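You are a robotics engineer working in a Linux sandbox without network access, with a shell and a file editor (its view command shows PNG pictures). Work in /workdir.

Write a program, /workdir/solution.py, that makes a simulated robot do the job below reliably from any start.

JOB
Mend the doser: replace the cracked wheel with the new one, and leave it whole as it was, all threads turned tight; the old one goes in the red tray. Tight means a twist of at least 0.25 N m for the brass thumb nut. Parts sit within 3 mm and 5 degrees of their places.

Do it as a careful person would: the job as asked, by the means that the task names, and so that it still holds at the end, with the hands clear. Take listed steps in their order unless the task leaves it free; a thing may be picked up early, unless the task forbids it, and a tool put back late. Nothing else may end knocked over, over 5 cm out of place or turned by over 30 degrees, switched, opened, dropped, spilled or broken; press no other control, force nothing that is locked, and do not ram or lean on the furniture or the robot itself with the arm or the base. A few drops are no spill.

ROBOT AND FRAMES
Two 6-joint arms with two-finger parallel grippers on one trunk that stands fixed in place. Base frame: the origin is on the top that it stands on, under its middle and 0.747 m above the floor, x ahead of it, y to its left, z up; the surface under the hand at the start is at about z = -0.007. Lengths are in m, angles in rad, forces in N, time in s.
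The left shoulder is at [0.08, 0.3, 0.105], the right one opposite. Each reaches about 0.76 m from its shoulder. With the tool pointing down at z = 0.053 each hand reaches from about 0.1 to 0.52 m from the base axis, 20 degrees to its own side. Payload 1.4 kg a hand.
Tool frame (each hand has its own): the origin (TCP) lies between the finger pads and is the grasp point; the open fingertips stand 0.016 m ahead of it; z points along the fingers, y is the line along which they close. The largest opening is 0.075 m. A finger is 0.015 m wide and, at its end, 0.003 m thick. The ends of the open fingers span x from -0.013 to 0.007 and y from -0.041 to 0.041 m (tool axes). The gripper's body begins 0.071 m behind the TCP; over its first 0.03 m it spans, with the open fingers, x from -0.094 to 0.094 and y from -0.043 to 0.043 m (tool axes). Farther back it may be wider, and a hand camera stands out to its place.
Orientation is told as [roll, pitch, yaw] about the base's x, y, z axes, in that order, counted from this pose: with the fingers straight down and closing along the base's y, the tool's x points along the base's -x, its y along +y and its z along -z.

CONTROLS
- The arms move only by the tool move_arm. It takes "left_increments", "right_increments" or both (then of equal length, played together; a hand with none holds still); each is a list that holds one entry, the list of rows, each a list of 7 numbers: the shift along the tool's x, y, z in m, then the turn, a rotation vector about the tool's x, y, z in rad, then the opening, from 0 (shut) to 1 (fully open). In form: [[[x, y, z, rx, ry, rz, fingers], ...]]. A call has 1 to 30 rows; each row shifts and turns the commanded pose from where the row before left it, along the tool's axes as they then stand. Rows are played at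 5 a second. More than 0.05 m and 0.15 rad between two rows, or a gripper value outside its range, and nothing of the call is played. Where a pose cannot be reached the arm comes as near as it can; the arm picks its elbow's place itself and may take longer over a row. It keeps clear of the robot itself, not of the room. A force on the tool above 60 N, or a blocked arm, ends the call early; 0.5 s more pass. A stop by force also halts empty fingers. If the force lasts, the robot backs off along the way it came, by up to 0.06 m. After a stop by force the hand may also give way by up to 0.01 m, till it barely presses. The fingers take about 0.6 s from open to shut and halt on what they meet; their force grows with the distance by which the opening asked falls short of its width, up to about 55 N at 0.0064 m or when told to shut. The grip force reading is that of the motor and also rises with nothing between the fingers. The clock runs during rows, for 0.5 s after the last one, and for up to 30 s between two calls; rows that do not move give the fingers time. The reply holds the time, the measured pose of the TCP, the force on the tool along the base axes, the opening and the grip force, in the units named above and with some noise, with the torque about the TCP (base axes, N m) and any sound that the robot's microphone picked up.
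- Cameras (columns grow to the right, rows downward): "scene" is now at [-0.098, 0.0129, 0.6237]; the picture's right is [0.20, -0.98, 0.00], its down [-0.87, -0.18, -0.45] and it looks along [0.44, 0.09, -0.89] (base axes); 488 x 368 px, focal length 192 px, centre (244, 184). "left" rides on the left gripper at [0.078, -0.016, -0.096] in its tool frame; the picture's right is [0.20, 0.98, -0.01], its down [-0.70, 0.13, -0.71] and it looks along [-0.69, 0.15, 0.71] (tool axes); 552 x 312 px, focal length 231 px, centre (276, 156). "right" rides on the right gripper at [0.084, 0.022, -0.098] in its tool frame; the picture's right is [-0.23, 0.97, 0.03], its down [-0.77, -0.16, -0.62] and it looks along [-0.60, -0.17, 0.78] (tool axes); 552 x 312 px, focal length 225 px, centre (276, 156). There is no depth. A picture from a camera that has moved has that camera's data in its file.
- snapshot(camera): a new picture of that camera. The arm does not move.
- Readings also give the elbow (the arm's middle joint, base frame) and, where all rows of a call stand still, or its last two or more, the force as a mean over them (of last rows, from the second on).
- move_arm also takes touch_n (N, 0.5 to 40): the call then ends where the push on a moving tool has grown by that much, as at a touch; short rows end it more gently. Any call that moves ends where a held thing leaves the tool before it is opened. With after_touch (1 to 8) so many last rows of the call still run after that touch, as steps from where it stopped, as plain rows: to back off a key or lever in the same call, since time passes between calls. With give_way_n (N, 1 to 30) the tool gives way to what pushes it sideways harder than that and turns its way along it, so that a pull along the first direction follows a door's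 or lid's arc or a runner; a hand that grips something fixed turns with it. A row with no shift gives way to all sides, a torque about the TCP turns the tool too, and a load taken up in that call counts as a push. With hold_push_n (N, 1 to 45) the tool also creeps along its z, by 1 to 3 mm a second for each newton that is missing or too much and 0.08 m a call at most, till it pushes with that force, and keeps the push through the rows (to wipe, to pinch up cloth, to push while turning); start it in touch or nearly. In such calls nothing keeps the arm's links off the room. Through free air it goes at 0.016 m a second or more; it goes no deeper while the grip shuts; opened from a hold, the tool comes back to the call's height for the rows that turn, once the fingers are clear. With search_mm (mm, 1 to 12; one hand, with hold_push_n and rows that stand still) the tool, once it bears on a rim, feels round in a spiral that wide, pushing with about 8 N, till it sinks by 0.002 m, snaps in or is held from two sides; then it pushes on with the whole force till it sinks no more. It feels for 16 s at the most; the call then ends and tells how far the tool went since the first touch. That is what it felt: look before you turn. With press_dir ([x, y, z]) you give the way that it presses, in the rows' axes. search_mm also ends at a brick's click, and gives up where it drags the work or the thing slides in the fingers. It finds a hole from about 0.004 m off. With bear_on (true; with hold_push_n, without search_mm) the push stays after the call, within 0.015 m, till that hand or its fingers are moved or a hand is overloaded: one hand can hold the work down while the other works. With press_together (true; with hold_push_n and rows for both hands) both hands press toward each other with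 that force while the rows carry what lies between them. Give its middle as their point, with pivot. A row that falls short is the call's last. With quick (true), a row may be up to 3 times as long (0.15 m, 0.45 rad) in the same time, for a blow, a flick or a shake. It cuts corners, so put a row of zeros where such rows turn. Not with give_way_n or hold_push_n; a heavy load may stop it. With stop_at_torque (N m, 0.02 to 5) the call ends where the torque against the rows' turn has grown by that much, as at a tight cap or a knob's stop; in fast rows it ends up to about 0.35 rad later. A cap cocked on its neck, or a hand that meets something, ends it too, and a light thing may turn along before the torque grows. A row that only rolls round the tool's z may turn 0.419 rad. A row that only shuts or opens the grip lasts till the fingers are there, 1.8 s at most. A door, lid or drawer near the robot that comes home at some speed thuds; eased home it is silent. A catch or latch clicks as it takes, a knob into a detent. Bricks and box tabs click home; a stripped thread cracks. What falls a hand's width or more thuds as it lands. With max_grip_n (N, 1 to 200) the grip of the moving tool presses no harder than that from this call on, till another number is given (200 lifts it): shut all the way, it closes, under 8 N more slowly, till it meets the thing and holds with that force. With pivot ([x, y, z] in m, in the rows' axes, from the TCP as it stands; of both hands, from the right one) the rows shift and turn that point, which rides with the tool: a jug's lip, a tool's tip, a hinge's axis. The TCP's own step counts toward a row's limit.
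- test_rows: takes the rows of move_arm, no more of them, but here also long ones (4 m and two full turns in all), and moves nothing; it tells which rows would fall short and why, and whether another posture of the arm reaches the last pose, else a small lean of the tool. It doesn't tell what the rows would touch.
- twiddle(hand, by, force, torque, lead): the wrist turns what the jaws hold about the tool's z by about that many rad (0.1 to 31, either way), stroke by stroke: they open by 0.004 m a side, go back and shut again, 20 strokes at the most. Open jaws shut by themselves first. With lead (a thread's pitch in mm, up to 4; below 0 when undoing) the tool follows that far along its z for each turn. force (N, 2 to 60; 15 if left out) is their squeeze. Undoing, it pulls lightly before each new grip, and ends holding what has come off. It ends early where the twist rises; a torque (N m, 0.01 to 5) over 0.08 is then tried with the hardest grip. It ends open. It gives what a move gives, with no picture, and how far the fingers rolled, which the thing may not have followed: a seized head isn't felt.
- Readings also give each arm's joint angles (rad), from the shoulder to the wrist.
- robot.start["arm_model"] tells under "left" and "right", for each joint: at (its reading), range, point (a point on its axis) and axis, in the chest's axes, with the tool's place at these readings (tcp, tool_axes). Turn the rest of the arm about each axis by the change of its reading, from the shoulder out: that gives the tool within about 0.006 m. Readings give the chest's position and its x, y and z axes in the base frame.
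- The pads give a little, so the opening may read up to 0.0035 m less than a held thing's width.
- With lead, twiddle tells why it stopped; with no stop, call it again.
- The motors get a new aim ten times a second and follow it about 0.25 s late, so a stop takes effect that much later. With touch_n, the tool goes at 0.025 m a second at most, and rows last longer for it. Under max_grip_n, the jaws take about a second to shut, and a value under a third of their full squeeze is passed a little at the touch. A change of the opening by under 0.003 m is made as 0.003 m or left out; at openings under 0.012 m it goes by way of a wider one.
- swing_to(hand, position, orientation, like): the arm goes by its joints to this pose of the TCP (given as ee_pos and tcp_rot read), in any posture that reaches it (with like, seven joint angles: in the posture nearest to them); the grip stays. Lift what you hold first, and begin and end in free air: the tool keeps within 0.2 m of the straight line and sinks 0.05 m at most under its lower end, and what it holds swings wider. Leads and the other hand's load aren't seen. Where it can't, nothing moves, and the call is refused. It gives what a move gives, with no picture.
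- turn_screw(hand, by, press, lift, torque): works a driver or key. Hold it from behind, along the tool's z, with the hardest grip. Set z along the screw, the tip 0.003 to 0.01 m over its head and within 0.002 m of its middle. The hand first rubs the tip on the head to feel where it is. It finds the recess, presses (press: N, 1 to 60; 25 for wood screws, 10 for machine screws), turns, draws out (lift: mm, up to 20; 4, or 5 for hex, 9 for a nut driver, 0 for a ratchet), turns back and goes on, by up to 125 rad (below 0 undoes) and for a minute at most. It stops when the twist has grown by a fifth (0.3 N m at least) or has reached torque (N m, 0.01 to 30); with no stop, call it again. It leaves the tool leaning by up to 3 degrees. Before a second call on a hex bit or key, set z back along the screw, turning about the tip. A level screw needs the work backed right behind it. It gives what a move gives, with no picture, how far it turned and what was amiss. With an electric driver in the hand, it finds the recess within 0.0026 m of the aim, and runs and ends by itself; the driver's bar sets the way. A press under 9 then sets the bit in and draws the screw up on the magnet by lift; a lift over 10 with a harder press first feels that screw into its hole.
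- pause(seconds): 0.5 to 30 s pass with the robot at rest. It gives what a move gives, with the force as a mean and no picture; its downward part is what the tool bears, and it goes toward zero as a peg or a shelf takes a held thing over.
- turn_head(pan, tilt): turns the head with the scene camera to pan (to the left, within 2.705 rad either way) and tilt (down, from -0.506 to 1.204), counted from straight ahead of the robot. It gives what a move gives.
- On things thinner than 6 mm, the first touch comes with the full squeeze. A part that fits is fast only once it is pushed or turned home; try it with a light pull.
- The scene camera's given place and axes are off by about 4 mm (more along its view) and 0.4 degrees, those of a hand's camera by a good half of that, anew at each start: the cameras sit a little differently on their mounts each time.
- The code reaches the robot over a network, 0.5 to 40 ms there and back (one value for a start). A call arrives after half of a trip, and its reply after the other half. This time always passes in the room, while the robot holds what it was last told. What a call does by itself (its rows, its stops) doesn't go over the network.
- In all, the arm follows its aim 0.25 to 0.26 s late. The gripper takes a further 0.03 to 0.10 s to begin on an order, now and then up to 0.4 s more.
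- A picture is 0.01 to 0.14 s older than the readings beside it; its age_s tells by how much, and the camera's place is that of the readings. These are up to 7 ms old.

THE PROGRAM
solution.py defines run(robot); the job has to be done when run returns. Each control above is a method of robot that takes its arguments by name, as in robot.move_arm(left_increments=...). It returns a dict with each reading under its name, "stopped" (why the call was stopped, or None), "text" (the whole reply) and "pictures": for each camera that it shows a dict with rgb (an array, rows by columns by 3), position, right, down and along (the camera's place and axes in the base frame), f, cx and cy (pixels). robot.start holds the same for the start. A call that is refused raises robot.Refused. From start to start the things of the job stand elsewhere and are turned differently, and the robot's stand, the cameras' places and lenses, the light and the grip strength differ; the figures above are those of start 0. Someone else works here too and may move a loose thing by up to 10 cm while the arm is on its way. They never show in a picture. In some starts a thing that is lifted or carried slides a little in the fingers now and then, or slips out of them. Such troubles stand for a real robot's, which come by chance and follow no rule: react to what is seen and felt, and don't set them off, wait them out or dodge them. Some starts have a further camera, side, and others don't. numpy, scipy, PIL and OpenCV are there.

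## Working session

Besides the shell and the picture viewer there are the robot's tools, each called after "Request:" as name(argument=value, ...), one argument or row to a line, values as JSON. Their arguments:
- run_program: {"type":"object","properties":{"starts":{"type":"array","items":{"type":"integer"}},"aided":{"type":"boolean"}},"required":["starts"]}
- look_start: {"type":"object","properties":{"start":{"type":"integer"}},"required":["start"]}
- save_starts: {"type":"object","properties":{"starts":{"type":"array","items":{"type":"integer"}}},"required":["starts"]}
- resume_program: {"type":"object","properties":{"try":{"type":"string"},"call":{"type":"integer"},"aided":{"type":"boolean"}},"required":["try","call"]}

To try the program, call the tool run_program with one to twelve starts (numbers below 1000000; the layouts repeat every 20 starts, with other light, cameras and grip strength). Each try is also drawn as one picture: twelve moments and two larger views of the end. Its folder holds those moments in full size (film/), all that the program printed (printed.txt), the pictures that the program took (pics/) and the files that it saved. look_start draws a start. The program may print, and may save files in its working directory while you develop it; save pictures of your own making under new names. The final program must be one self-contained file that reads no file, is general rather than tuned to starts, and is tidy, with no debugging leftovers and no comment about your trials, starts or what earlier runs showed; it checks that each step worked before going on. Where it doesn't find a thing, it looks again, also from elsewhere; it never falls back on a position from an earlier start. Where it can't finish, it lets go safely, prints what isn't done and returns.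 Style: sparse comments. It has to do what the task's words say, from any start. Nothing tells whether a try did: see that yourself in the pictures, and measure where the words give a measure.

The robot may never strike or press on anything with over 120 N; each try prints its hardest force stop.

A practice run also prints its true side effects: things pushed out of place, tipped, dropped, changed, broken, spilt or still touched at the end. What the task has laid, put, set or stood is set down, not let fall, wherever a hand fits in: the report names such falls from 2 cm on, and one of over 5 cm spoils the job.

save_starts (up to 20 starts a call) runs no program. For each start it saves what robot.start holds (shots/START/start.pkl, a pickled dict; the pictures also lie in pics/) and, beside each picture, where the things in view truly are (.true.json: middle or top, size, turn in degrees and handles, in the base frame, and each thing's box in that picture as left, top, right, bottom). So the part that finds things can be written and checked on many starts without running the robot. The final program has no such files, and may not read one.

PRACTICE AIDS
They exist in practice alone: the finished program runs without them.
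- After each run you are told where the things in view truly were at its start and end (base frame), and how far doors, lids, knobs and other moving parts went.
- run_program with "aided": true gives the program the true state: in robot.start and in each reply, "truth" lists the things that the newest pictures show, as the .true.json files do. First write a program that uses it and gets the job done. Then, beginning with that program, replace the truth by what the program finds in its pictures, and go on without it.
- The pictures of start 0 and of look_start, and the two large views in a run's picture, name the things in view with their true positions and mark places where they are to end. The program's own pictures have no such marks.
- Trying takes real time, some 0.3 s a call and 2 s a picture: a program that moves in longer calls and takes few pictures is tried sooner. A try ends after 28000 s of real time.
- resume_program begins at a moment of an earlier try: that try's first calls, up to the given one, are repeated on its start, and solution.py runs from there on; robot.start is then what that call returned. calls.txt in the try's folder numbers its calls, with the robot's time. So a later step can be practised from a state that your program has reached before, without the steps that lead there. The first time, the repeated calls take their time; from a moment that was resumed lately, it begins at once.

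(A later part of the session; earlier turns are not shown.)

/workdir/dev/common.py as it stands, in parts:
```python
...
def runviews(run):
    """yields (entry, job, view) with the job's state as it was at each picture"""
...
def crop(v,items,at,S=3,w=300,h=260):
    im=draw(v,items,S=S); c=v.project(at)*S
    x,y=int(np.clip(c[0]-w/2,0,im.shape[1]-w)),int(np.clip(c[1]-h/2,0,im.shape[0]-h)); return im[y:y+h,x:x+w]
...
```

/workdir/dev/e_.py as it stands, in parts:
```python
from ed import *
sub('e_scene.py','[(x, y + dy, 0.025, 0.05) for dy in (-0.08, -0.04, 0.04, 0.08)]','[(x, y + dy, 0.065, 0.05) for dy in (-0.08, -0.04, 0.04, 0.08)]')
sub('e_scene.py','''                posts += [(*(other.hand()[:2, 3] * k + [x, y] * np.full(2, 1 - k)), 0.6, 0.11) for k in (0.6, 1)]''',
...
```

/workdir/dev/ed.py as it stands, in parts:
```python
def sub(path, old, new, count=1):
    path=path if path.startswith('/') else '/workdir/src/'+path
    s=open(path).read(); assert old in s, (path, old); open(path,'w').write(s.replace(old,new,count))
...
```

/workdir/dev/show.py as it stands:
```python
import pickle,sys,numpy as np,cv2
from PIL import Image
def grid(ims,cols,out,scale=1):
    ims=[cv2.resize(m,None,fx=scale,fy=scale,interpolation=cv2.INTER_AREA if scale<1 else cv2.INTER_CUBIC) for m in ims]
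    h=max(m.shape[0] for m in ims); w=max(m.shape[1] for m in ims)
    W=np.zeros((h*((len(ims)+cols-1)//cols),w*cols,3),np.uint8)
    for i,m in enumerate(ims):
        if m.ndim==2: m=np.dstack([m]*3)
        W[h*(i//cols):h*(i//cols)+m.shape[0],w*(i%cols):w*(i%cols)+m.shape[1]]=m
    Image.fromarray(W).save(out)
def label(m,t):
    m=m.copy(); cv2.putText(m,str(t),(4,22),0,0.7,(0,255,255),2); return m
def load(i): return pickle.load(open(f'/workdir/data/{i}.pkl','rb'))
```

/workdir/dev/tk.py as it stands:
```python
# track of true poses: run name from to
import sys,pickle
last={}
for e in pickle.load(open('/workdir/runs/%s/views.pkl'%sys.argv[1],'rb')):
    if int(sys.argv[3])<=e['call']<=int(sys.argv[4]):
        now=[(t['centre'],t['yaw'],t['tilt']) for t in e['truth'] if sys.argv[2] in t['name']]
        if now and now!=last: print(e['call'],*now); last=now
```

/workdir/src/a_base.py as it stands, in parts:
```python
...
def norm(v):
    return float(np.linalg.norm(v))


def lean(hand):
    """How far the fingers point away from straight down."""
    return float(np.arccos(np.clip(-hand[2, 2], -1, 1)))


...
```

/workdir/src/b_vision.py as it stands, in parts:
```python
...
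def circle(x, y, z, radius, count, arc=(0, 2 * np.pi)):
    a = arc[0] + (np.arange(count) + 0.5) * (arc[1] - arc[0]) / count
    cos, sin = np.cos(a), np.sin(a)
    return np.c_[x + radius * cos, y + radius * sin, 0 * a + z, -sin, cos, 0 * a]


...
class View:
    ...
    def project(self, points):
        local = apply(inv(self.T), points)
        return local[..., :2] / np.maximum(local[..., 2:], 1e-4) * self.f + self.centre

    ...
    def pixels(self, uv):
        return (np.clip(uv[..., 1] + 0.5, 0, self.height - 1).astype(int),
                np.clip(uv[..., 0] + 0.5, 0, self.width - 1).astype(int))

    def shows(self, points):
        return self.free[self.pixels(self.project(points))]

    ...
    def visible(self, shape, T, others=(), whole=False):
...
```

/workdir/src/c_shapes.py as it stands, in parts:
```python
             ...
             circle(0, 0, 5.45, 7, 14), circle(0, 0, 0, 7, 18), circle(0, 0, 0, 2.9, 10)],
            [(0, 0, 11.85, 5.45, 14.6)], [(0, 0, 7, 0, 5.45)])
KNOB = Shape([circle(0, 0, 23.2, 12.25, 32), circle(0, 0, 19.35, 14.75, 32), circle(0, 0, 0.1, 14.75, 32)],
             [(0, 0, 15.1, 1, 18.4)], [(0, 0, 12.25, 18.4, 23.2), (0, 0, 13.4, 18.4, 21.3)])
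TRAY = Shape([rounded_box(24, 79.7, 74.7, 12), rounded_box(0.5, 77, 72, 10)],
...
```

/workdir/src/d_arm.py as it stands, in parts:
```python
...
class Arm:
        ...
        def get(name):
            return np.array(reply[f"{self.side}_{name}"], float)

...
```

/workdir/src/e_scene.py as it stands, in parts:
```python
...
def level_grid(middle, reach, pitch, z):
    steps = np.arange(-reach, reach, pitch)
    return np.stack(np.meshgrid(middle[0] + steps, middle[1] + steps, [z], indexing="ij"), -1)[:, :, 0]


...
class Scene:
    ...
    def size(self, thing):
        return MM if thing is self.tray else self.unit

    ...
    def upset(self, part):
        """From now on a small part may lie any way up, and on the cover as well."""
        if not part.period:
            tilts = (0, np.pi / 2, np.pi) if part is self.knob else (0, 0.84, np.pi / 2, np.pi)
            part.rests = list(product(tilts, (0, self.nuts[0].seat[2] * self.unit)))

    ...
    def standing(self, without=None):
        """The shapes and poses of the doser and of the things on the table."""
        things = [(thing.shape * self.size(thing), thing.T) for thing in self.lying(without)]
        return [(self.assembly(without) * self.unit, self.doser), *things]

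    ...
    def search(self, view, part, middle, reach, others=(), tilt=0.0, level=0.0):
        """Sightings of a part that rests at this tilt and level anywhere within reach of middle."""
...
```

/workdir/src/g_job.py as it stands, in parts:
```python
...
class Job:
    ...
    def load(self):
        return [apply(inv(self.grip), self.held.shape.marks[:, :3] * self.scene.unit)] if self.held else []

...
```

Request:
run_program(
  starts=[300,301,302,305,309,310],
  aided=true,
)

```text
start 300: the program ran to its end; ended at 537 s after 338 calls; force stops 0; side effects: none; picture: runs/036_start300/film.png
truly, at the start (base frame, m): new wheel middle [0.154, -0.008, 0.009], turned 24.0 degrees; doser cover middle [0.304, 0.076, 0.088], turned -134.0 degrees; brass thumb nut middle [0.357, 0.131, 0.074], turned -134.0 degrees; brass thumb nut middle [0.25, 0.021, 0.074], turned -134.0 degrees; black doser knob middle [0.304, 0.076, 0.094], turned -134.0 degrees; cracked wheel middle [0.304, 0.076, 0.065], turned -134.0 degrees; red tray top [0.477, 0.322, -0.003], turned -132.0 degrees; red tray middle [0.477, 0.322, 0.006], turned -132.0 degrees; leaflet middle [0.599, -0.124, 0.13], turned -137.0 degrees
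truly, at the end (base frame, m): new wheel middle [0.154, -0.008, 0.009], turned 24.0 degrees; doser cover middle [0.304, 0.076, 0.088], turned -134.0 degrees; brass thumb nut middle [0.238, 0.206, 0.001], turned 78.0 degrees; brass thumb nut middle [0.25, 0.021, 0.074], turned -134.0 degrees; black doser knob middle [0.313, 0.255, 0.005], turned 90.0 degrees; cracked wheel middle [0.304, 0.076, 0.065], turned -134.0 degrees; red tray top [0.477, 0.322, -0.003], turned -132.0 degrees; red tray middle [0.477, 0.322, 0.006], turned -132.0 degrees; leaflet middle [0.599, -0.124, 0.13], turned -137.0 degrees
Trouble: injected.
Trouble: the left arm was stopped: out of reach.
Trouble: injected.
Trouble: the left arm was stopped: out of reach.
Trouble: injected.
Trouble: the left arm was stopped: out of reach.
The doser is mended.
calls 338 pics 71 clock 537.4 real 679

start 301: the program ran to its end; ended at 1032 s after 572 calls; force stops 0; side effects: none; picture: runs/036_start301/film.png
truly, at the start (base frame, m): new wheel middle [0.37, -0.314, 0.01], turned 57.0 degrees; doser cover middle [0.313, -0.056, 0.086], turned -84.0 degrees; brass thumb nut middle [0.304, 0.018, 0.072], turned -84.0 degrees; brass thumb nut middle [0.321, -0.13, 0.072], turned -84.0 degrees; black doser knob middle [0.313, -0.056, 0.092], turned -84.0 degrees; cracked wheel middle [0.313, -0.056, 0.064], turned -84.0 degrees; red tray top [0.255, 0.205, -0.002], turned -92.0 degrees; red tray middle [0.255, 0.205, 0.007], turned -92.0 degrees; leaflet middle [0.609, 0.066, 0.134], turned -69.0 degrees
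truly, at the end (base frame, m): new wheel middle [0.37, -0.314, 0.01], turned 57.0 degrees; doser cover middle [0.313, -0.056, 0.086], turned -84.0 degrees; brass thumb nut middle [0.181, -0.131, 0.002], turned 33.0 degrees; brass thumb nut middle [0.321, -0.13, 0.072], turned -84.0 degrees; black doser knob middle [0.168, -0.026, 0.006], turned -56.0 degrees; cracked wheel middle [0.313, -0.056, 0.064], turned -84.0 degrees; red tray top [0.255, 0.205, -0.002], turned -92.0 degrees; red tray middle [0.255, 0.205, 0.007], turned -92.0 degrees
Trouble: the right arm was stopped: out of reach.
Trouble: injected.
Trouble: the right arm was stopped: stopped in row 7 (right hand): the held thing left the tool; the commanded pose is now the measured one.
Trouble: the right arm was stopped: stopped in row 10 (right hand): the held thing left the tool; the commanded pose is now the measured one.
Trouble: injected.
Trouble: injected.
Trouble: injected.
Trouble: something is in the hand's way.
Trouble: injected.
Trouble: the left thumb nut has swung round in the fingers.
Trouble: something lies under the left thumb nut.
Trouble: something lies under the left thumb nut.
Stopped: five tries with the left thumb nut came to nothing.
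Not done: drop the left thumb nut.
calls 572 pics 134 clock 1031.5 real 1332

start 302: the program ran to its end; ended at 668 s after 360 calls; force stops 0; side effects: none; picture: runs/036_start302/film.png
truly, at the start (base frame, m): new wheel middle [0.177, 0.238, 0.012], turned -133.0 degrees; doser cover middle [0.348, 0.234, 0.091], turned -129.0 degrees; brass thumb nut middle [0.396, 0.293, 0.076], turned -129.0 degrees; brass thumb nut middle [0.299, 0.175, 0.076], turned -129.0 degrees; black doser knob middle [0.347, 0.234, 0.097], turned -129.0 degrees; cracked wheel middle [0.347, 0.234, 0.068], turned -129.0 degrees; red tray top [0.482, 0.469, 0.0], turned -133.0 degrees; red tray middle [0.482, 0.469, 0.008], turned -133.0 degrees; leaflet middle [0.651, 0.121, 0.135], turned -146.0 degrees
truly, at the end (base frame, m): new wheel middle [0.177, 0.238, 0.012], turned -133.0 degrees; doser cover middle [0.348, 0.234, 0.091], turned -129.0 degrees; brass thumb nut middle [0.152, 0.045, 0.004], turned -121.0 degrees; brass thumb nut middle [0.299, 0.175, 0.076], turned -129.0 degrees; black doser knob middle [0.221, 0.032, 0.011], turned -71.0 degrees; cracked wheel middle [0.347, 0.234, 0.068], turned -129.0 degrees; red tray top [0.482, 0.469, 0.0], turned -133.0 degrees; red tray middle [0.482, 0.469, 0.008], turned -133.0 degrees
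Trouble: injected.
Trouble: injected.
Trouble: the left arm cannot reach [0.2 0.1 0. ].
Trouble: injected.
Trouble: the knob is not where it seemed to be.
Trouble: the knob is not where it seemed to be.
Trouble: the knob is not where it seemed to be.
Trouble: the knob is not where it seemed to be.
Stopped: five tries with the knob came to nothing.
Not done: drop the knob; drop the left thumb nut; drop the knob; drop the left thumb nut.
calls 360 pics 95 clock 667.7 real 735

start 305: the program ran to its end; ended at 539 s after 353 calls; force stops 0; side effects: none; picture: runs/036_start305/film.png
truly, at the start (base frame, m): new wheel middle [0.353, -0.131, 0.014], turned 57.0 degrees; doser cover middle [0.31, -0.322, 0.091], turned 142.0 degrees; brass thumb nut middle [0.37, -0.369, 0.077], turned 142.0 degrees; black doser knob middle [0.31, -0.322, 0.097], turned 142.0 degrees; cracked wheel middle [0.31, -0.322, 0.069], turned 142.0 degrees; red tray top [0.569, -0.465, 0.002], turned 137.0 degrees; red tray middle [0.569, -0.465, 0.01], turned 137.0 degrees; leaflet middle [0.209, -0.623, 0.127], turned 137.0 degrees
truly, at the end (base frame, m): new wheel middle [0.353, -0.131, 0.014], turned 57.0 degrees; doser cover middle [0.31, -0.322, 0.091], turned 142.0 degrees; brass thumb nut middle [0.408, -0.23, 0.005], turned -126.0 degrees; brass thumb nut middle [0.251, -0.275, 0.077], turned 142.0 degrees; black doser knob middle [0.267, -0.173, 0.009], turned 138.0 degrees; cracked wheel middle [0.31, -0.322, 0.069], turned 142.0 degrees; red tray top [0.569, -0.465, 0.002], turned 137.0 degrees; leaflet middle [0.209, -0.623, 0.127], turned 137.0 degrees; red tray middle [0.569, -0.465, 0.01], turned 137.0 degrees
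Trouble: injected.
Trouble: injected.
Trouble: injected.
Trouble: injected.
Trouble: injected.
Trouble: injected.
Trouble: the right arm cannot reach [ 0.5 -0.2  0. ].
The doser is mended.
calls 353 pics 78 clock 539.1 real 634

start 309: the program ran to its end; ended at 746 s after 369 calls; force stops 0; side effects: none; picture: runs/036_start309/film.png
truly, at the start (base frame, m): new wheel middle [0.359, -0.249, 0.01], turned -87.0 degrees; doser cover middle [0.312, -0.069, 0.089], turned -86.0 degrees; cracked wheel middle [0.312, -0.069, 0.066], turned -86.0 degrees; red tray middle [0.277, 0.207, 0.006], turned -75.0 degrees; leaflet middle [0.609, -0.011, 0.123], turned -84.0 degrees
truly, at the end (base frame, m): new wheel middle [0.359, -0.249, 0.01], turned -87.0 degrees; doser cover middle [0.312, -0.069, 0.089], turned -86.0 degrees; brass thumb nut middle [0.317, -0.147, 0.075], turned -86.0 degrees; black doser knob middle [0.168, -0.057, 0.005], turned -170.0 degrees; cracked wheel middle [0.312, -0.069, 0.066], turned -86.0 degrees; red tray top [0.277, 0.207, -0.003], turned -75.0 degrees; red tray middle [0.277, 0.207, 0.006], turned -75.0 degrees
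Trouble: injected.
Trouble: injected.
Trouble: the left thumb nut is not in sight.
Trouble: the left thumb nut is not in sight.
Trouble: the left thumb nut is not in sight.
Trouble: the left thumb nut cannot be reached.
Stopped: five tries with the left thumb nut came to nothing.
Not done: drop the left thumb nut; drop the knob; drop the left thumb nut; drop the knob; drop the left thumb nut.
calls 369 pics 141 clock 746.1 real 837

start 310: the program ran to its end; ended at 566 s after 317 calls; force stops 0; side effects: none; picture: runs/036_start310/film.png
truly, at the start (base frame, m): new wheel middle [0.158, -0.207, 0.009], turned 93.0 degrees; doser cover middle [0.314, -0.095, 0.091], turned -88.0 degrees; brass thumb nut middle [0.311, -0.015, 0.076], turned -88.0 degrees; brass thumb nut middle [0.317, -0.175, 0.076], turned -88.0 degrees; black doser knob middle [0.314, -0.095, 0.097], turned -88.0 degrees; cracked wheel middle [0.314, -0.095, 0.067], turned -88.0 degrees; red tray top [0.268, 0.157, -0.004], turned -96.0 degrees; red tray middle [0.268, 0.157, 0.004], turned -96.0 degrees; leaflet middle [0.651, -0.033, 0.122], turned -84.0 degrees
truly, at the end (base frame, m): new wheel middle [0.158, -0.207, 0.009], turned 93.0 degrees; doser cover middle [0.314, -0.095, 0.091], turned -88.0 degrees; brass thumb nut middle [0.227, -0.502, 0.0], turned -47.0 degrees; brass thumb nut middle [0.317, -0.175, 0.076], turned -88.0 degrees; black doser knob middle [0.191, -0.066, 0.008], turned 16.0 degrees; cracked wheel middle [0.314, -0.095, 0.067], turned -88.0 degrees; red tray top [0.268, 0.157, -0.004], turned -96.0 degrees; red tray middle [0.268, 0.157, 0.004], turned -96.0 degrees
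Trouble: injected.
Trouble: injected.
Trouble: injected.
Trouble: the fingers missed the knob.
Trouble: the knob is not to be seen in the hand.
Trouble: the knob has swung round in the fingers.
Trouble: something lies under the knob.
Stopped: five tries with the knob came to nothing.
Not done: drop the knob; drop the left thumb nut; drop the knob; drop the left thumb nut.
calls 317 pics 65 clock 565.6 real 698
```

```bash
cd /workdir/dev; cat > rt.py <<'E'
# story of righting: run [from to]
import sys,pickle,re
run=sys.argv[1]; a,b=(int(sys.argv[2]),int(sys.argv[3])) if len(sys.argv)>2 else (0,9999)
V={e['call']:e['truth'] for e in pickle.load(open(f'/workdir/runs/{run}/views.pkl','rb'))}
out=[];name='';last=None
for l in open(f'/workdir/runs/{run}/log.txt'):
    c=int(re.search(r'\[(\d+)',l)[1]); t=l.split('] ',1)[1].strip()
    if t.startswith('=== step'): name=t[-4:]
    if not a<=c<=b: continue
    tr=[x for x in V.get(c,[]) if name and name in x['name'] and x['centre'][2]<0.06]
    if tr and tr[0]['tilt']!=last and (last is None or abs(tr[0]['tilt']-last)>6): last=tr[0]['tilt']; out.append('<%d>'%last)
    if t.startswith('=== step'): out.append('\n[%d %s]'%(c,name)); last=None
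    elif t.startswith('spot') and name and name in t:
        m=re.findall(r'(\d\.\d\d)/\d+/[\d.]+/t(\d+)',t); out.append('s'+m[0][1]+'(%s)'%m[0][0][2:] if m else 's-')
    elif t.startswith('TROUBLE'): out.append('!%d '%c+t.split('Failed:')[-1].strip()[-26:]+'!')
    elif t.startswith('lay aside'): out.append('L'+t[10:].replace(' ','/'))
    elif t.startswith('closed') and (not out or out[-1]!='C'): out.append('C')
    elif t.startswith('RESULT'): out.append('RESULT')
print(run,' '.join(out))
E
for r in 300 301 302 305 309 310; do python rt.py 036_start$r; done
```

```text
036_start300 
[31 knob] C !40 injected! <90> s90(74) s90(68) C L0.7/1.3 <33> <0> s0(74) C RESULT L0.8/0.2 
[80  nut] C !149  was stopped: out of reach! RESULT L0.8/0.0 <0> 
[166 knob] <0> s0(72) C !175 injected! <180> s180(84) s180(74) C L0.8/2.6 <104> <90> s90(73) s90(59) C L0.7/1.6 <51> <0> s0(77) C RESULT L0.8/0.2 
[237  nut] <0> s0(90) C !245  was stopped: out of reach! RESULT L0.8/0.0 
[262 knob] <0> s0(72) C !271 injected! <90> s90(73) s90(73) C L0.7/1.3 <33> <0> s0(73) C RESULT L0.8/0.2 
[313  nut] <0> s0(92) C !320  was stopped: out of reach! RESULT L0.8/0.0
036_start301 
[31 knob] C !41  was stopped: out of reach! RESULT L0.8/0.5 <2> 
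[55  nut] C !141 injected! s180(75) s180(65) C <180> L0.7/2.6 <109> <90> s90(54) s90(54) s0(84) s90(53) C RESULT L0.7/0.6 !179 se is now the measured one! <180> s180(72) s180(49) s180(61) s180(64) C L0.7/2.6 <109> <90> s90(67) s90(72) C L0.7/1.3 !215 se is now the measured one! <180> s180(75) s180(71) C L0.7/2.6 <110> <90> s90(61) s90(52) C L0.7/1.5 <51> <41> s48(46) s0(76) s48(75) s48(54) C RESULT L0.8/0.4 <0> 
[282 knob] <0> s0(66) C !290 injected! s0(67) s180(72) s180(67) C <180> L0.8/2.6 <105> <0> s0(60) C RESULT L0.8/0.0 
[333  nut] <0> s0(79) C !343 injected! s48(66) s0(82) s180(60) s180(64) C <179> L0.7/2.6 <110> <90> s90(57) s90(57) s0(82) s0(89) s90(63) s90(55) C RESULT L0.8/0.4 <140> 
[395 knob] s0(65) C !404 injected! s0(65) s0(66) C RESULT L0.8/0.0 
[430  nut] s180(60) C <180> L0.7/2.6 <110> <90> s90(62) s90(54) C L0.7/1.3 <34> <0> s0(83) !470 thing is in the hand's way! s0(82) s0(78) C !489 injected! <180> s48(62) s180(67) s180(65) C L0.7/2.6 <110> <90> s90(48) s0(79) s90(79) s90(72) C !529 swung round in the fingers! RESULT L0.7/0.8 <35> !544 s under the left thumb nut! RESULT L0.7/0.8 !559 s under the left thumb nut! L0.7/0.8
036_start302 
[31 knob] C !42 injected! <0> s0(81) s0(80) C RESULT L0.8/0.0 
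[65  nut] C !142 injected! <180> s180(73) s180(69) C L0.7/2.6 <109> <90> s90(73) s90(55) C L0.8/2.0 <63> <0> s0(89) !187 cannot reach [0.2 0.1 0. ]! s0(85) s0(86) C RESULT L0.8/0.0 
[211 knob] <0> s0(73) C !219 injected! <90> s90(88) s90(55) s90(56) s90(73) s90(87) s90(59) C L0.8/1.7 <134> <180> s0(58) s180(84) C L0.7/2.5 <109> <90> s90(77) s90(72) C L0.8/1.9 <62> <90> s90(63) s90(85) s90(67) s90(84) s90(69) !302  not where it seemed to be! s90(66) s90(83) s90(74) s90(85) s90(74) s90(84) !321  not where it seemed to be! s90(69) s90(85) s90(74) s90(84) s90(74) s90(85) !340  not where it seemed to be! s90(69) s90(84) s90(75) s90(84) s90(73) s90(83) !359  not where it seemed to be!
036_start305 
[31 knob] C !41 injected! <0> s0(80) s0(73) C RESULT L0.8/0.0 
[64  nut] C !138 injected! <0> s0(91) s0(92) C RESULT L0.8/0.0 
[163 knob] <0> s0(74) C !171 injected! s0(84) s0(71) C RESULT L0.8/0.0 
[196  nut] <0> s0(87) C !208 injected! <180> s180(79) s180(70) C L0.7/2.6 <109> <0> s0(90) C RESULT L0.8/0.0 
[254 knob] <0> s0(71) C !264 injected! s0(81) s0(70) C RESULT L0.8/0.0 
[289  nut] <0> s0(88) C !300 injected! <180> s180(81) s180(67) C L0.7/2.6 <109> <0> s0(87) !327 nnot reach [ 0.5 -0.2 0. ]! s0(85) s0(85) C RESULT L0.8/0.0
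036_start309 
[31 knob] C !41 injected! <0> s0(73) s0(71) C RESULT L0.8/0.0 
[66  nut] C !130 injected! <180> s90(53) s90(47) s90(77) s48(65) s90(52) s90(62) s48(39) s90(40) s180(59) s0(83) s48(34) s90(51) s48(15) s48(37) s90(47) s90(51) s48(51) s48(65) s90(51) s90(58) s48(41) s180(30) s180(56) s0(81) s48(34) s48(55) !187  thumb nut is not in sight! s90(51) s90(56) s90(49) s48(64) s90(52) s90(58) s48(39) s90(44) s180(59) s0(79) s48(53) s90(56) s90(18) s48(38) s90(54) s90(52) s90(79) s48(63) s90(54) s90(61) s48(39) s90(44) s180(57) s0(86) s48(29) s90(52) !244  thumb nut is not in sight! s90(54) s90(52) s90(47) s48(66) s90(53) s90(48) s48(37) s90(36) s90(40) s0(85) s48(52) s90(90) s0(58) s48(57) s180(45) s0(49) s48(25) s0(77) s0(83) s180(38) s90(86) s0(56) s48(57) s90(55) s90(50) s90(34) s0(85) s0(77) s90(60) s90(58) s48(37) s90(48) s0(47) !313  thumb nut is not in sight! s90(53) s48(60) s90(60) s48(53) s90(45) s0(82) s0(76) s90(21) s0(58) s48(36) s48(58) s90(54) s48(53) s90(41) s0(58) s48(59) s180(51) s48(60) s90(31) s0(83) s90(30) s90(48) s0(57) s48(56) s90(57) s48(57) !368 humb nut cannot be reached!
036_start310 
[31 knob] C !40 injected! <0> s0(83) s0(78) C RESULT L0.8/0.0 
[63  nut] C !156 injected! <180> s180(73) s180(66) C L0.7/2.6 <110> <90> s180(52) s180(52) s90(74) s90(77) C L0.7/1.0 <19> <0> s0(88) C RESULT L0.8/0.0 
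[220 knob] <0> s0(76) C !230 injected! <180> s180(87) s180(79) C L0.7/2.6 <110> <90> s90(63) s90(84) C !265 he fingers missed the knob! s90(67) s90(73) C !282 not to be seen in the hand! L0.8/1.9 <63> !291 swung round in the fingers! L0.7/2.8 <73> !307 ething lies under the knob! L0.7/2.8
```

```bash
cd /workdir/dev; export OMP_NUM_THREADS=1 OPENBLAS_NUM_THREADS=1; cat > fallen.py <<'E'
from common import *
def samples(pat='036*'):
    for run in sorted(glob.glob('/workdir/runs/'+pat)):
        for e,job,v in runviews(run.split('/')[-1]):
            sc=job.scene
            if sc.doser is None or job.held: continue
            for t in e['truth']:
                if ('nut' in t['name'] or 'knob' in t['name']) and t['centre'][2]<0.03 and v.shows(np.array(t['centre'])):
                    yield run[-3:],e,job,v,t,(sc.knob if 'knob' in t['name'] else sc.nuts[0]),norm(v.T[:3,3]-t['centre'])
E
cat > t14.py <<'E'
from fallen import *
ims={True:[],False:[]};seen=set()
for run,e,job,v,t,P,d in samples():
    key=(run,tuple(t['centre']),tuple(v.q.round(0)))
    if d<0.19 and t['tilt']>20 and key not in seen:
        seen.add(key); ims[P is job.scene.knob].append(label(crop(v,[],np.array(t['centre']),S=2,w=170,h=170),'%s %d %d'%(run[1:],e['call'],t['tilt'])))
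print(t,[len(v) for v in ims.values()])
grid(ims[True][:24]+ims[False][:32],8,'/tmp/a.png')
E
python t14.py; python tk.py 036_start309 nut 125 400
```

```text
{'name': 'black doser knob', 'centre': [0.192, -0.09, 0.008], 'size': [0.032, 0.032, 0.025], 'yaw': 116.0, 'tilt': 90, 'foot_top_z': [-0.014, 0.03]} [19, 23]
128 ([0.305, 0.006, 0.101], -33.0, 1)
135 ([0.317, -0.147, 0.075], -86.0, 0)
137 ([0.149, 0.085, 0.001], 83.0, 180)
139 ([0.149, 0.085, 0.001], 83.0, 180) ([0.317, -0.147, 0.075], -86.0, 0)
141 ([0.149, 0.085, 0.001], 83.0, 180)
143 ([0.149, 0.085, 0.001], 83.0, 180) ([0.317, -0.147, 0.075], -86.0, 0)
145 ([0.149, 0.085, 0.001], 83.0, 180)
147 ([0.317, -0.147, 0.075], -86.0, 0)
151 ([0.149, 0.085, 0.001], 83.0, 180)
155 ([0.149, 0.085, 0.001], 83.0, 180) ([0.317, -0.147, 0.075], -86.0, 0)
159 ([0.317, -0.147, 0.075], -86.0, 0)
161 ([0.149, 0.085, 0.001], 83.0, 180) ([0.317, -0.147, 0.075], -86.0, 0)
163 ([0.149, 0.085, 0.001], 83.0, 180)
167 ([0.149, 0.085, 0.001], 83.0, 180) ([0.317, -0.147, 0.075], -86.0, 0)
169 ([0.149, 0.085, 0.001], 83.0, 180)
171 ([0.149, 0.085, 0.001], 83.0, 180) ([0.317, -0.147, 0.075], -86.0, 0)
173 ([0.149, 0.085, 0.001], 83.0, 180)
175 ([0.317, -0.147, 0.075], -86.0, 0)
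179 ([0.149, 0.085, 0.001], 83.0, 180)
183 ([0.149, 0.085, 0.001], 83.0, 180) ([0.317, -0.147, 0.075], -86.0, 0)
187 ([0.317, -0.147, 0.075], -86.0, 0)
194 ([0.149, 0.085, 0.001], 83.0, 180)
196 ([0.149, 0.085, 0.001], 83.0, 180) ([0.317, -0.147, 0.075], -86.0, 0)
198 ([0.149, 0.085, 0.001], 83.0, 180)
200 ([0.149, 0.085, 0.001], 83.0, 180) ([0.317, -0.147, 0.075], -86.0, 0)
202 ([0.149, 0.085, 0.001], 83.0, 180)
204 ([0.317, -0.147, 0.075], -86.0, 0)
208 ([0.149, 0.085, 0.001], 83.0, 180)
212 ([0.149, 0.085, 0.001], 83.0, 180) ([0.317, -0.147, 0.075], -86.0, 0)
216 ([0.317, -0.147, 0.075], -86.0, 0)
218 ([0.149, 0.085, 0.001], 83.0, 180) ([0.317, -0.147, 0.075], -86.0, 0)
220 ([0.149, 0.085, 0.001], 83.0, 180)
224 ([0.149, 0.085, 0.001], 83.0, 180) ([0.317, -0.147, 0.075], -86.0, 0)
226 ([0.149, 0.085, 0.001], 83.0, 180)
228 ([0.149, 0.085, 0.001], 83.0, 180) ([0.317, -0.147, 0.075], -86.0, 0)
230 ([0.149, 0.085, 0.001], 83.0, 180)
232 ([0.317, -0.147, 0.075], -86.0, 0)
236 ([0.149, 0.085, 0.001], 83.0, 180)
240 ([0.149, 0.085, 0.001], 83.0, 180) ([0.317, -0.147, 0.075], -86.0, 0)
244 ([0.317, -0.147, 0.075], -86.0, 0)
251 ([0.149, 0.085, 0.001], 83.0, 180)
253 ([0.149, 0.085, 0.001], 83.0, 180) ([0.317, -0.147, 0.075], -86.0, 0)
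255 ([0.149, 0.085, 0.001], 83.0, 180)
257 ([0.149, 0.085, 0.001], 83.0, 180) ([0.317, -0.147, 0.075], -86.0, 0)
259 ([0.149, 0.085, 0.001], 83.0, 180)
261 ([0.317, -0.147, 0.075], -86.0, 0)
265 ([0.149, 0.085, 0.001], 83.0, 180)
269 ([0.149, 0.085, 0.001], 83.0, 180) ([0.317, -0.147, 0.075], -86.0, 0)
275 ([0.317, -0.147, 0.075], -86.0, 0)
277 ([0.149, 0.085, 0.001], 83.0, 180) ([0.317, -0.147, 0.075], -86.0, 0)
279 ([0.149, 0.085, 0.001], 83.0, 180)
281 ([0.149, 0.085, 0.001], 83.0, 180) ([0.317, -0.147, 0.075], -86.0, 0)
283 ([0.149, 0.085, 0.001], 83.0, 180)
285 ([0.317, -0.147, 0.075], -86.0, 0)
287 ([0.149, 0.085, 0.001], 83.0, 180) ([0.317, -0.147, 0.075], -86.0, 0)
291 ([0.317, -0.147, 0.075], -86.0, 0)
293 ([0.149, 0.085, 0.001], 83.0, 180) ([0.317, -0.147, 0.075], -86.0, 0)
295 ([0.149, 0.085, 0.001], 83.0, 180)
297 ([0.149, 0.085, 0.001], 83.0, 180) ([0.317, -0.147, 0.075], -86.0, 0)
299 ([0.149, 0.085, 0.001], 83.0, 180)
301 ([0.149, 0.085, 0.001], 83.0, 180) ([0.317, -0.147, 0.075], -86.0, 0)
303 ([0.317, -0.147, 0.075], -86.0, 0)
305 ([0.149, 0.085, 0.001], 83.0, 180) ([0.317, -0.147, 0.075], -86.0, 0)
318 ([0.317, -0.147, 0.075], -86.0, 0)
322 ([0.149, 0.085, 0.001], 83.0, 180) ([0.317, -0.147, 0.075], -86.0, 0)
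324 ([0.149, 0.085, 0.001], 83.0, 180)
326 ([0.149, 0.085, 0.001], 83.0, 180) ([0.317, -0.147, 0.075], -86.0, 0)
328 ([0.149, 0.085, 0.001], 83.0, 180)
330 ([0.149, 0.085, 0.001], 83.0, 180) ([0.317, -0.147, 0.075], -86.0, 0)
332 ([0.317, -0.147, 0.075], -86.0, 0)
334 ([0.149, 0.085, 0.001], 83.0, 180) ([0.317, -0.147, 0.075], -86.0, 0)
348 ([0.317, -0.147, 0.075], -86.0, 0)
352 ([0.149, 0.085, 0.001], 83.0, 180)
354 ([0.149, 0.085, 0.001], 83.0, 180) ([0.317, -0.147, 0.075], -86.0, 0)
356 ([0.149, 0.085, 0.001], 83.0, 180)
358 ([0.149, 0.085, 0.001], 83.0, 180) ([0.317, -0.147, 0.075], -86.0, 0)
362 ([0.317, -0.147, 0.075], -86.0, 0)
364 ([0.149, 0.085, 0.001], 83.0, 180) ([0.317, -0.147, 0.075], -86.0, 0)
366 ([0.149, 0.085, 0.001], 83.0, 180)
368 ([0.149, 0.085, 0.001], 83.0, 180) ([0.317, -0.147, 0.075], -86.0, 0)
```

View /tmp/a.png

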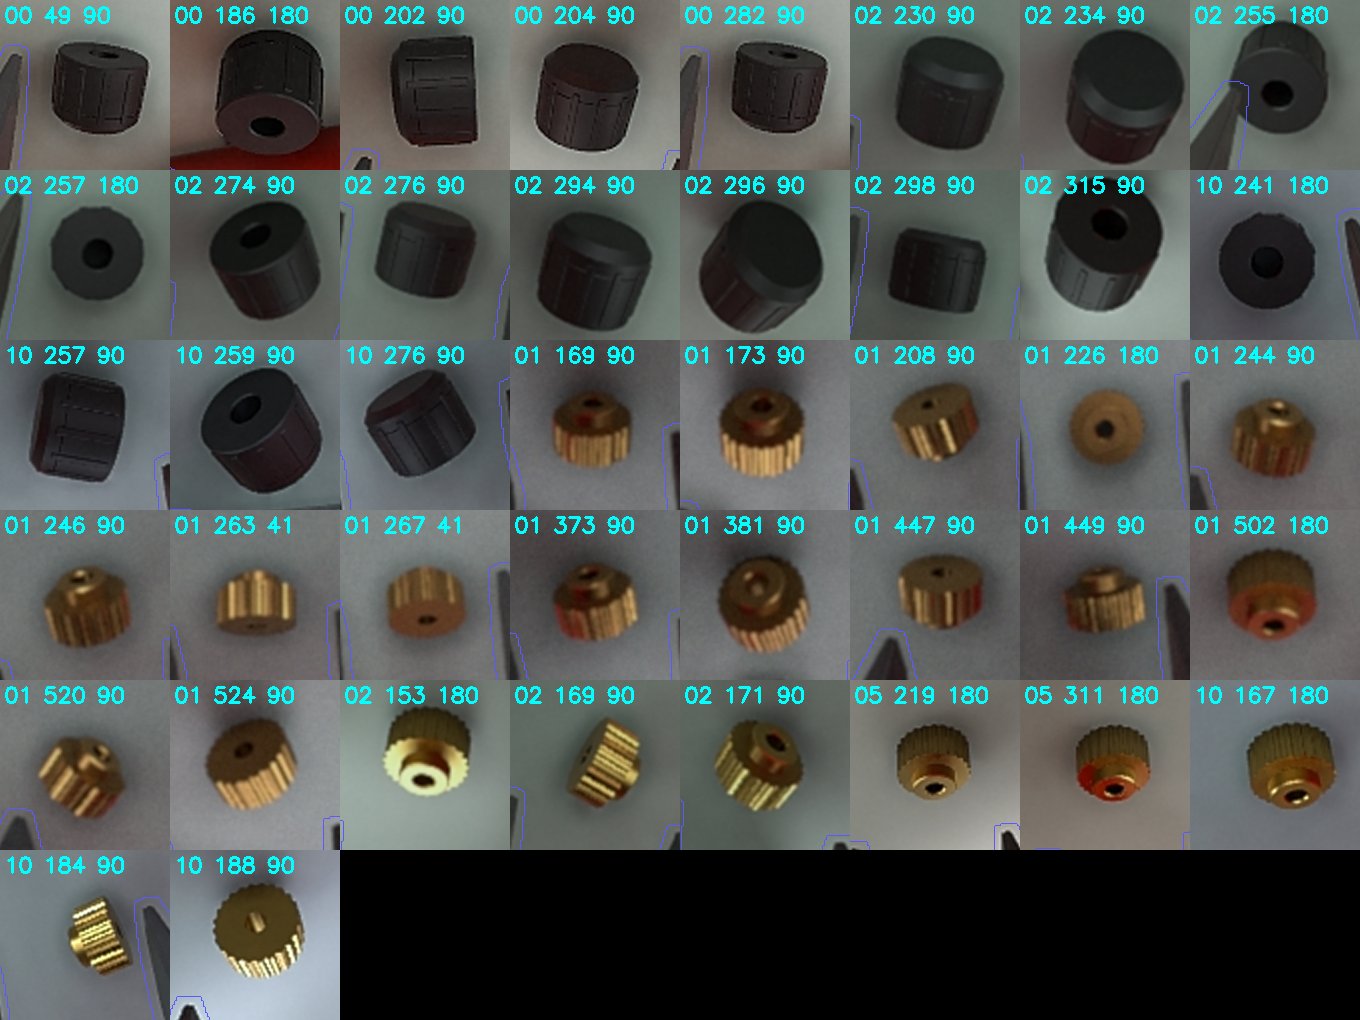

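```bash
cd /workdir/dev; export OMP_NUM_THREADS=1 OPENBLAS_NUM_THREADS=1; python - <<'E'
from ed import *
sub('c_shapes.py','[(0, 0, 11.85, 5.45, 14.6)], [(0, 0, 7, 0, 5.45)])','[(0, 0, 11.85, 5.45, 14.6), (0, 0, 7, 0, 5.45)])')
sub('c_shapes.py','''circle(0, 0, 0.1, 14.75, 32)],
''','''circle(0, 0, 0.1, 14.75, 32),
              circle(0, 0, 0.1, 4.8, 14)],
''')
sub('e_scene.py','0.84, np.pi / 2','0.73, np.pi / 2')
E
cat > t15.py <<'E'
from fallen import *
seen=set(); R=[]
for run,e,job,v,t,P,d in samples(sys.argv[1]):
    key=(run,tuple(t['centre']),tuple((v.q*2).round(0)))
    if key in seen or d>0.45 or (t['tilt']<20 and len(seen)%3): seen.add(key); continue
    seen.add(key); sc=job.scene; sc.upset(P); c=np.array(t['centre'])
    F=[f for rest in P.rests for f in sc.search(v,P,c,0.05,sc.standing(P),*rest) if f.count]
    R.append((run,e['call'],P.name[-4:],t,d,[(f.support,f.count,f.surprise,f.T) for f in F]))
pickle.dump(R,open(sys.argv[2],'wb'))
E
python t15.py '036_start30[012]' /tmp/r1.pkl & python t15.py '036_start3[01][059]' /tmp/r2.pkl; wait
cat > t16.py <<'E'
from common import *
import collections
R={(r[0],r[1],r[2]):r for f in('/tmp/r1.pkl','/tmp/r2.pkl') for r in pickle.load(open(f,'rb'))}.values()
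S=collections.defaultdict(list)
for run,call,name,t,d,F in R:
    k=(name,min((0,41,90,180),key=lambda a:abs(a-t['tilt'])),'near' if d<0.2 else 'mid' if d<0.3 else 'far')
    tl=lambda f:np.degrees(np.pi-lean(f[3]))
    good=[f for f in F if abs(tl(f)-t['tilt'])<12 and f[3][2,3]<0.04]
    best=max(F,key=lambda f:(f[0]-0.4)*f[1]-0.5*f[2]**2) if F else None
    S[k].append((best is not None and any(best is g for g in good),max([g[0] for g in good],default=0)))
for k in sorted(S): a=np.array(S[k]); print(k,len(a),'right %.2f'%a[:,0].mean(),'support',np.percentile(a[:,1],[0,10,50,90]))
E
python t16.py
```

```text
(' nut', 0, 'far') 5 right 1.00 support [0.77 0.8  0.87 0.88]
(' nut', 0, 'mid') 8 right 1.00 support [0.8  0.8  0.86 0.91]
(' nut', 0, 'near') 3 right 1.00 support [0.81 0.83 0.87 0.9 ]
(' nut', 41, 'mid') 1 right 1.00 support [0.84 0.84 0.84 0.84]
(' nut', 41, 'near') 2 right 1.00 support [0.73 0.74 0.76 0.79]
(' nut', 90, 'far') 3 right 0.33 support [0.49 0.51 0.6  0.7 ]
(' nut', 90, 'mid') 3 right 0.67 support [0.57 0.58 0.65 0.76]
(' nut', 90, 'near') 15 right 0.67 support [0.43 0.49 0.59 0.73]
(' nut', 180, 'far') 17 right 0.47 support [0.   0.   0.66 0.79]
(' nut', 180, 'mid') 10 right 0.70 support [0.   0.   0.74 0.75]
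(' nut', 180, 'near') 7 right 0.86 support [0.   0.38 0.66 0.7 ]
('knob', 0, 'far') 2 right 1.00 support [0.57 0.58 0.59 0.61]
('knob', 0, 'mid') 12 right 1.00 support [0.45 0.66 0.72 0.75]
('knob', 0, 'near') 5 right 1.00 support [0.66 0.69 0.73 0.77]
('knob', 90, 'far') 6 right 1.00 support [0.62 0.63 0.73 0.79]
('knob', 90, 'mid') 8 right 1.00 support [0.62 0.63 0.71 0.75]
('knob', 90, 'near') 15 right 1.00 support [0.56 0.61 0.71 0.78]
('knob', 180, 'far') 3 right 1.00 support [0.85 0.85 0.86 0.87]
('knob', 180, 'mid') 3 right 1.00 support [0.87 0.87 0.88 0.9 ]
('knob', 180, 'near') 4 right 1.00 support [0.77 0.77 0.78 0.84]
```

```bash
cd /workdir/dev; export OMP_NUM_THREADS=1 OPENBLAS_NUM_THREADS=1; cat > t17.py <<'E'
from fallen import *
R={(r[0],r[1],r[2]):r for f in('/tmp/r1.pkl','/tmp/r2.pkl') for r in pickle.load(open(f,'rb'))}
ims=[]; tl=lambda f:np.degrees(np.pi-lean(f[3])); n9=0
for run,e,job,v,t,P,d in samples():
    r=R.get((run,e['call'],P.name[-4:]))
    if not r or r[3]!=t: continue
    F=r[5]; good=[f for f in F if abs(tl(f)-t['tilt'])<12 and f[3][2,3]<0.04]; key=lambda f:(f[0]-0.4)*f[1]-0.5*f[2]**2
    best=max(F,key=key) if F else None
    if not any(best is g for g in good) or best[0]<0.56:
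        if run=='309':
            n9+=1
            if n9>5: continue
        g=max(good,key=key) if good else None; sh=P.shape*job.scene.unit
        it=[(v.visible(sh,g[3])[0],(0,255,0))] if g else []
        ims.append(label(crop(v,it,np.array(t['centre']),S=4,w=240,h=220),'%s %d %d>%d %.2f'%(run[1:],e['call'],t['tilt'],tl(best) if best else -1,g[0] if g else 0)))
grid(ims[:20],5,'/tmp/a.png')
E
python t17.py
```

```text
(no output)
```

View /tmp/a.png

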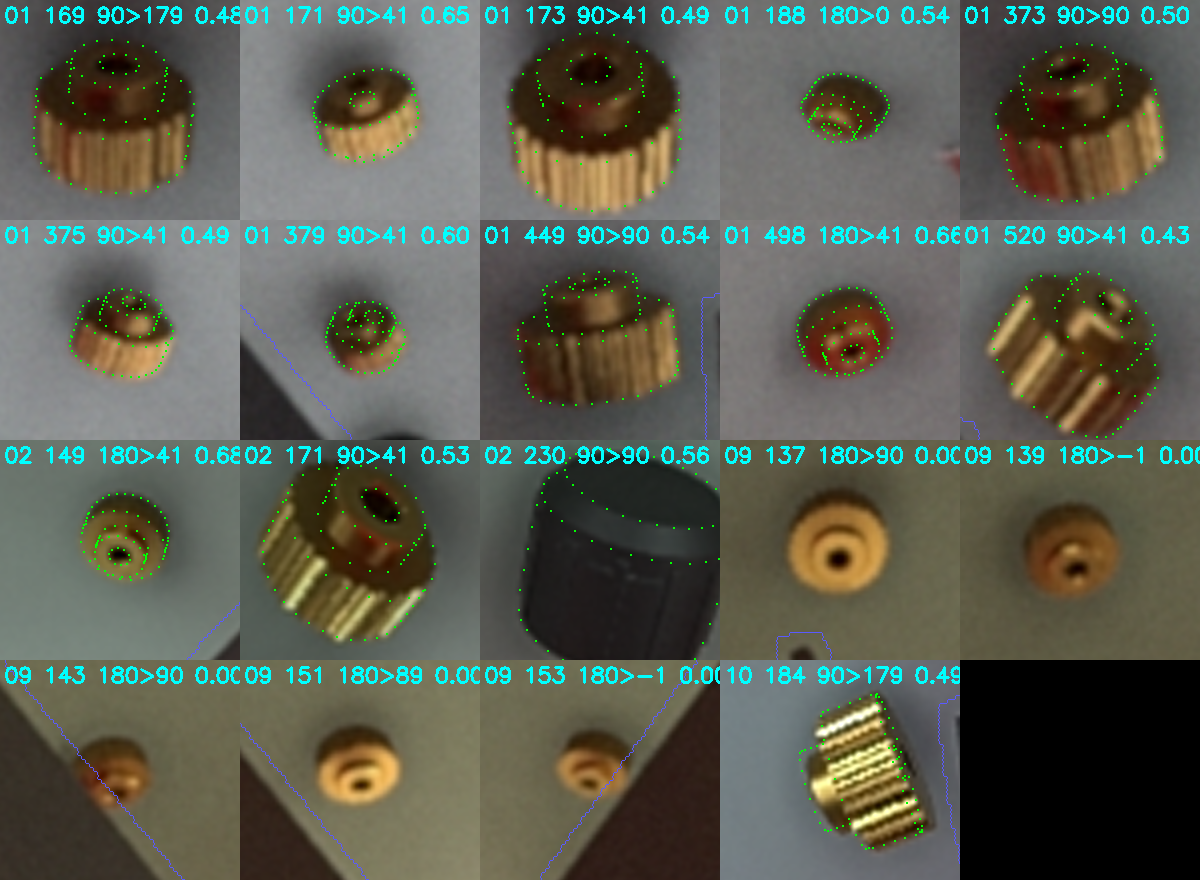

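```bash
cd /workdir/dev; export OMP_NUM_THREADS=1 OPENBLAS_NUM_THREADS=1; cat > t18.py <<'E'
# rank of the true thing among the colour patches, over many runs
from common import *
import common,collections
def patches(sc,view,part,middle,reach,height,fn):
    radius = part.patch[2] * sc.size(part)
    grid = level_grid(middle, reach, radius / 6, sc.table + height)
    rgb = view.image[view.pixels(view.project(grid))].clip(0)
    r, g, b = np.moveaxis(np.log(rgb + 12), -1, 0)
    light = rgb.max(axis=-1) / np.median(view.image[::4, ::4][view.free[::4, ::4]].max(axis=1)); sh=view.shows(grid)
    for f in fn:
        worth=f(r-g,g-b,light,sh)
        peaks = np.argwhere((worth == ndimage.maximum_filter(worth, 9)) & (worth > 0.2)); places = []
        for i, j in sorted(peaks, key=lambda at: -worth[tuple(at)])[:60]:
            if all(norm(grid[i, j] - place) > radius for place in places): places.append(grid[i, j])
        yield places
def cs(p,k=1.2): p=p.astype(np.float32); return cv2.blur(p,(11,11))-k*cv2.blur(p,(25,25))
def hat(p):
    p=cv2.blur(p.astype(np.float32),(7,7)); return cv2.blur(cv2.morphologyEx(p,cv2.MORPH_TOPHAT,np.ones((21,21))),(5,5))
RING=((np.hypot(*np.mgrid[-15:16,-15:16])-13).round()==0).astype(np.uint8)
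def ring(p):
    p=p.astype(np.float32); return cv2.blur(p,(9,9))-cv2.dilate(cv2.blur(p,(7,7)),RING)*0.5-0.5*cv2.blur(p,(25,25))
FN=[lambda r,y,l,s:cs(((y>.22)|(r>.4))&s), lambda r,y,l,s:cs(np.clip(1.3*(r+y),0,1.2)*s), lambda r,y,l,s:cs(np.clip(1.5*(r+y),0,1.5)*s),lambda r,y,l,s:cs(np.clip((r+y),0,1)*s),lambda r,y,l,s:ring(np.clip(1.3*(r+y),0,1.2)*s)]
FK=[lambda r,y,l,s:cs((l<.55)&s),lambda r,y,l,s:cs(np.clip(2*(1-l),0,1.3)*s)]
for run in sorted(glob.glob('/workdir/runs/'+sys.argv[1])):
    ranks={0:[],1:[]}
    for e,job,v in runviews(run.split('/')[-1]):
        sc=job.scene
        if sc.doser is None or job.held: continue
        for t in e['truth']:
            c=np.array(t['centre']); k='knob' in t['name']
            if ('nut' in t['name'] or k) and c[2]<0.03 and v.shows(c+circle(0,0,0,0.016,8)[:,:3]).all() and 0.17<norm(v.T[:3,3]-c)<0.4 and len(ranks[k])<5:
                ranks[k].append([next((i for i,p in enumerate(P) if norm((p-c)[:2])<0.012),99) for P in patches(sc,v,sc.knob if k else sc.nuts[0],c,0.45,0.011,FK if k else FN)])
    print(run[-8:],*[' | '.join(' '.join('%d'%x if x<99 else '-' for x in col) for col in zip(*ranks[k])) for k in (0,1)],sep='  ## ',flush=True)
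E
python t18.py '03[26]*' > /tmp/s1.txt & python t18.py '033*' > /tmp/s2.txt; wait; cat /tmp/s1.txt /tmp/s2.txt
```

```text
start121  ## 0 0 0 0 0 | 0 5 0 2 2 | 0 5 2 3 3 | 0 5 2 3 3 | 0 1 0 0 0  ## 0 0 0 0 0 | 0 0 0 0 0
start122  ## 0 | 0 | 0 | 0 | 0  ## 0 0 | 0 0
start123  ## 0 0 0 1 1 | 0 2 0 1 1 | 0 3 0 1 1 | 0 3 0 1 1 | 0 0 0 1 0  ## 0 0 0 0 | 0 0 0 0
start126  ## 0 0 1 0 1 | 0 1 2 0 1 | 0 1 2 0 1 | 0 1 2 0 1 | 0 0 1 0 1  ## 0 0 0 0 0 | 0 0 0 0 0
start129  ## 0 0 0 0 0 | 0 0 0 0 0 | 0 0 0 0 0 | 0 0 0 0 0 | 0 0 0 0 0  ## 0 0 0 0 0 | 1 0 0 0 0
start132  ## 0 0 0 0 0 | 0 0 0 0 0 | 0 0 1 0 0 | 0 0 1 0 0 | 0 1 0 0 0  ## 0 0 0 0 0 | 0 0 0 0 0
start300  ## 0 0 0 0 0 | 0 0 0 0 0 | 0 0 0 0 0 | 0 0 0 0 0 | 0 0 0 0 0  ## 0 0 0 0 0 | 0 0 1 0 1
start301  ## 0 0 0 0 0 | 0 1 1 0 0 | 0 1 1 0 0 | 0 1 1 0 0 | 0 1 0 0 0  ## 0 0 0 0 0 | 0 0 0 0 0
start302  ## 0 0 0 0 0 | 0 0 0 0 0 | 0 0 0 0 0 | 0 0 0 0 0 | 0 0 0 0 0  ## 0 0 0 0 0 | 0 0 0 0 0
start305  ## 0 0 0 0 0 | 0 0 0 1 0 | 0 0 0 1 0 | 0 0 0 1 0 | 0 0 0 0 0  ## 1 0 0 0 1 | 0 1 1 1 0
start309  ## - - - - - | 0 0 0 0 1 | 0 0 0 0 1 | 0 0 0 0 1 | 0 0 0 0 0  ## 0 0 0 0 0 | 0 0 0 0 0
start310  ## 1 0 0 0 | 0 0 0 0 | 0 0 0 0 | 0 0 0 0 | 0 0 0 0  ## 0 0 0 0 0 | 0 0 0 0 0
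start202  ## 0 0 | 0 1 | 1 1 | 1 1 | 0 1  ## 0 0 | 0 0
start203  ## 1 | 1 | 2 | 2 | 1  ## 
start204  ## 1 0 0 0 0 | 1 1 1 0 0 | 0 1 1 0 0 | 0 1 1 0 0 | 0 1 1 0 0  ## 0 0 | 0 0
start205  ## 0 1 0 0 0 | 0 1 0 0 0 | 0 1 0 0 0 | 0 1 0 0 0 | 1 0 0 0 0  ## 0 0 0 0 | 0 0 0 0
start208  ## 0 0 | 1 2 | 1 2 | 1 2 | 1 1  ## 0 0 0 0 | 1 0 0 1
start209  ## 0 0 0 0 | 0 0 0 1 | 1 0 0 1 | 1 0 0 1 | 0 0 0 0  ## 0 0 | 0 0
start210  ## 0 1 | 0 2 | 0 2 | 0 2 | 0 1  ## 0 0 0 | 0 0 0
start211  ## 0 0 | 0 0 | 2 0 | 2 0 | 0 0  ## 0 0 0 1 | 0 0 0 0
start213  ##   ## 1 | -
start214  ## 0 0 0 | 0 0 0 | 0 0 0 | 0 0 0 | 0 0 0  ## 0 0 - - | 0 0 0 -
start217  ## 0 0 | 0 0 | 0 0 | 0 0 | 0 0  ## 0 0 0 0 0 | 0 0 0 0 0
start218  ## 0 0 0 | 0 0 0 | 0 0 0 | 0 0 0 | 0 0 0  ## 1 0 0 | 0 0 0
```

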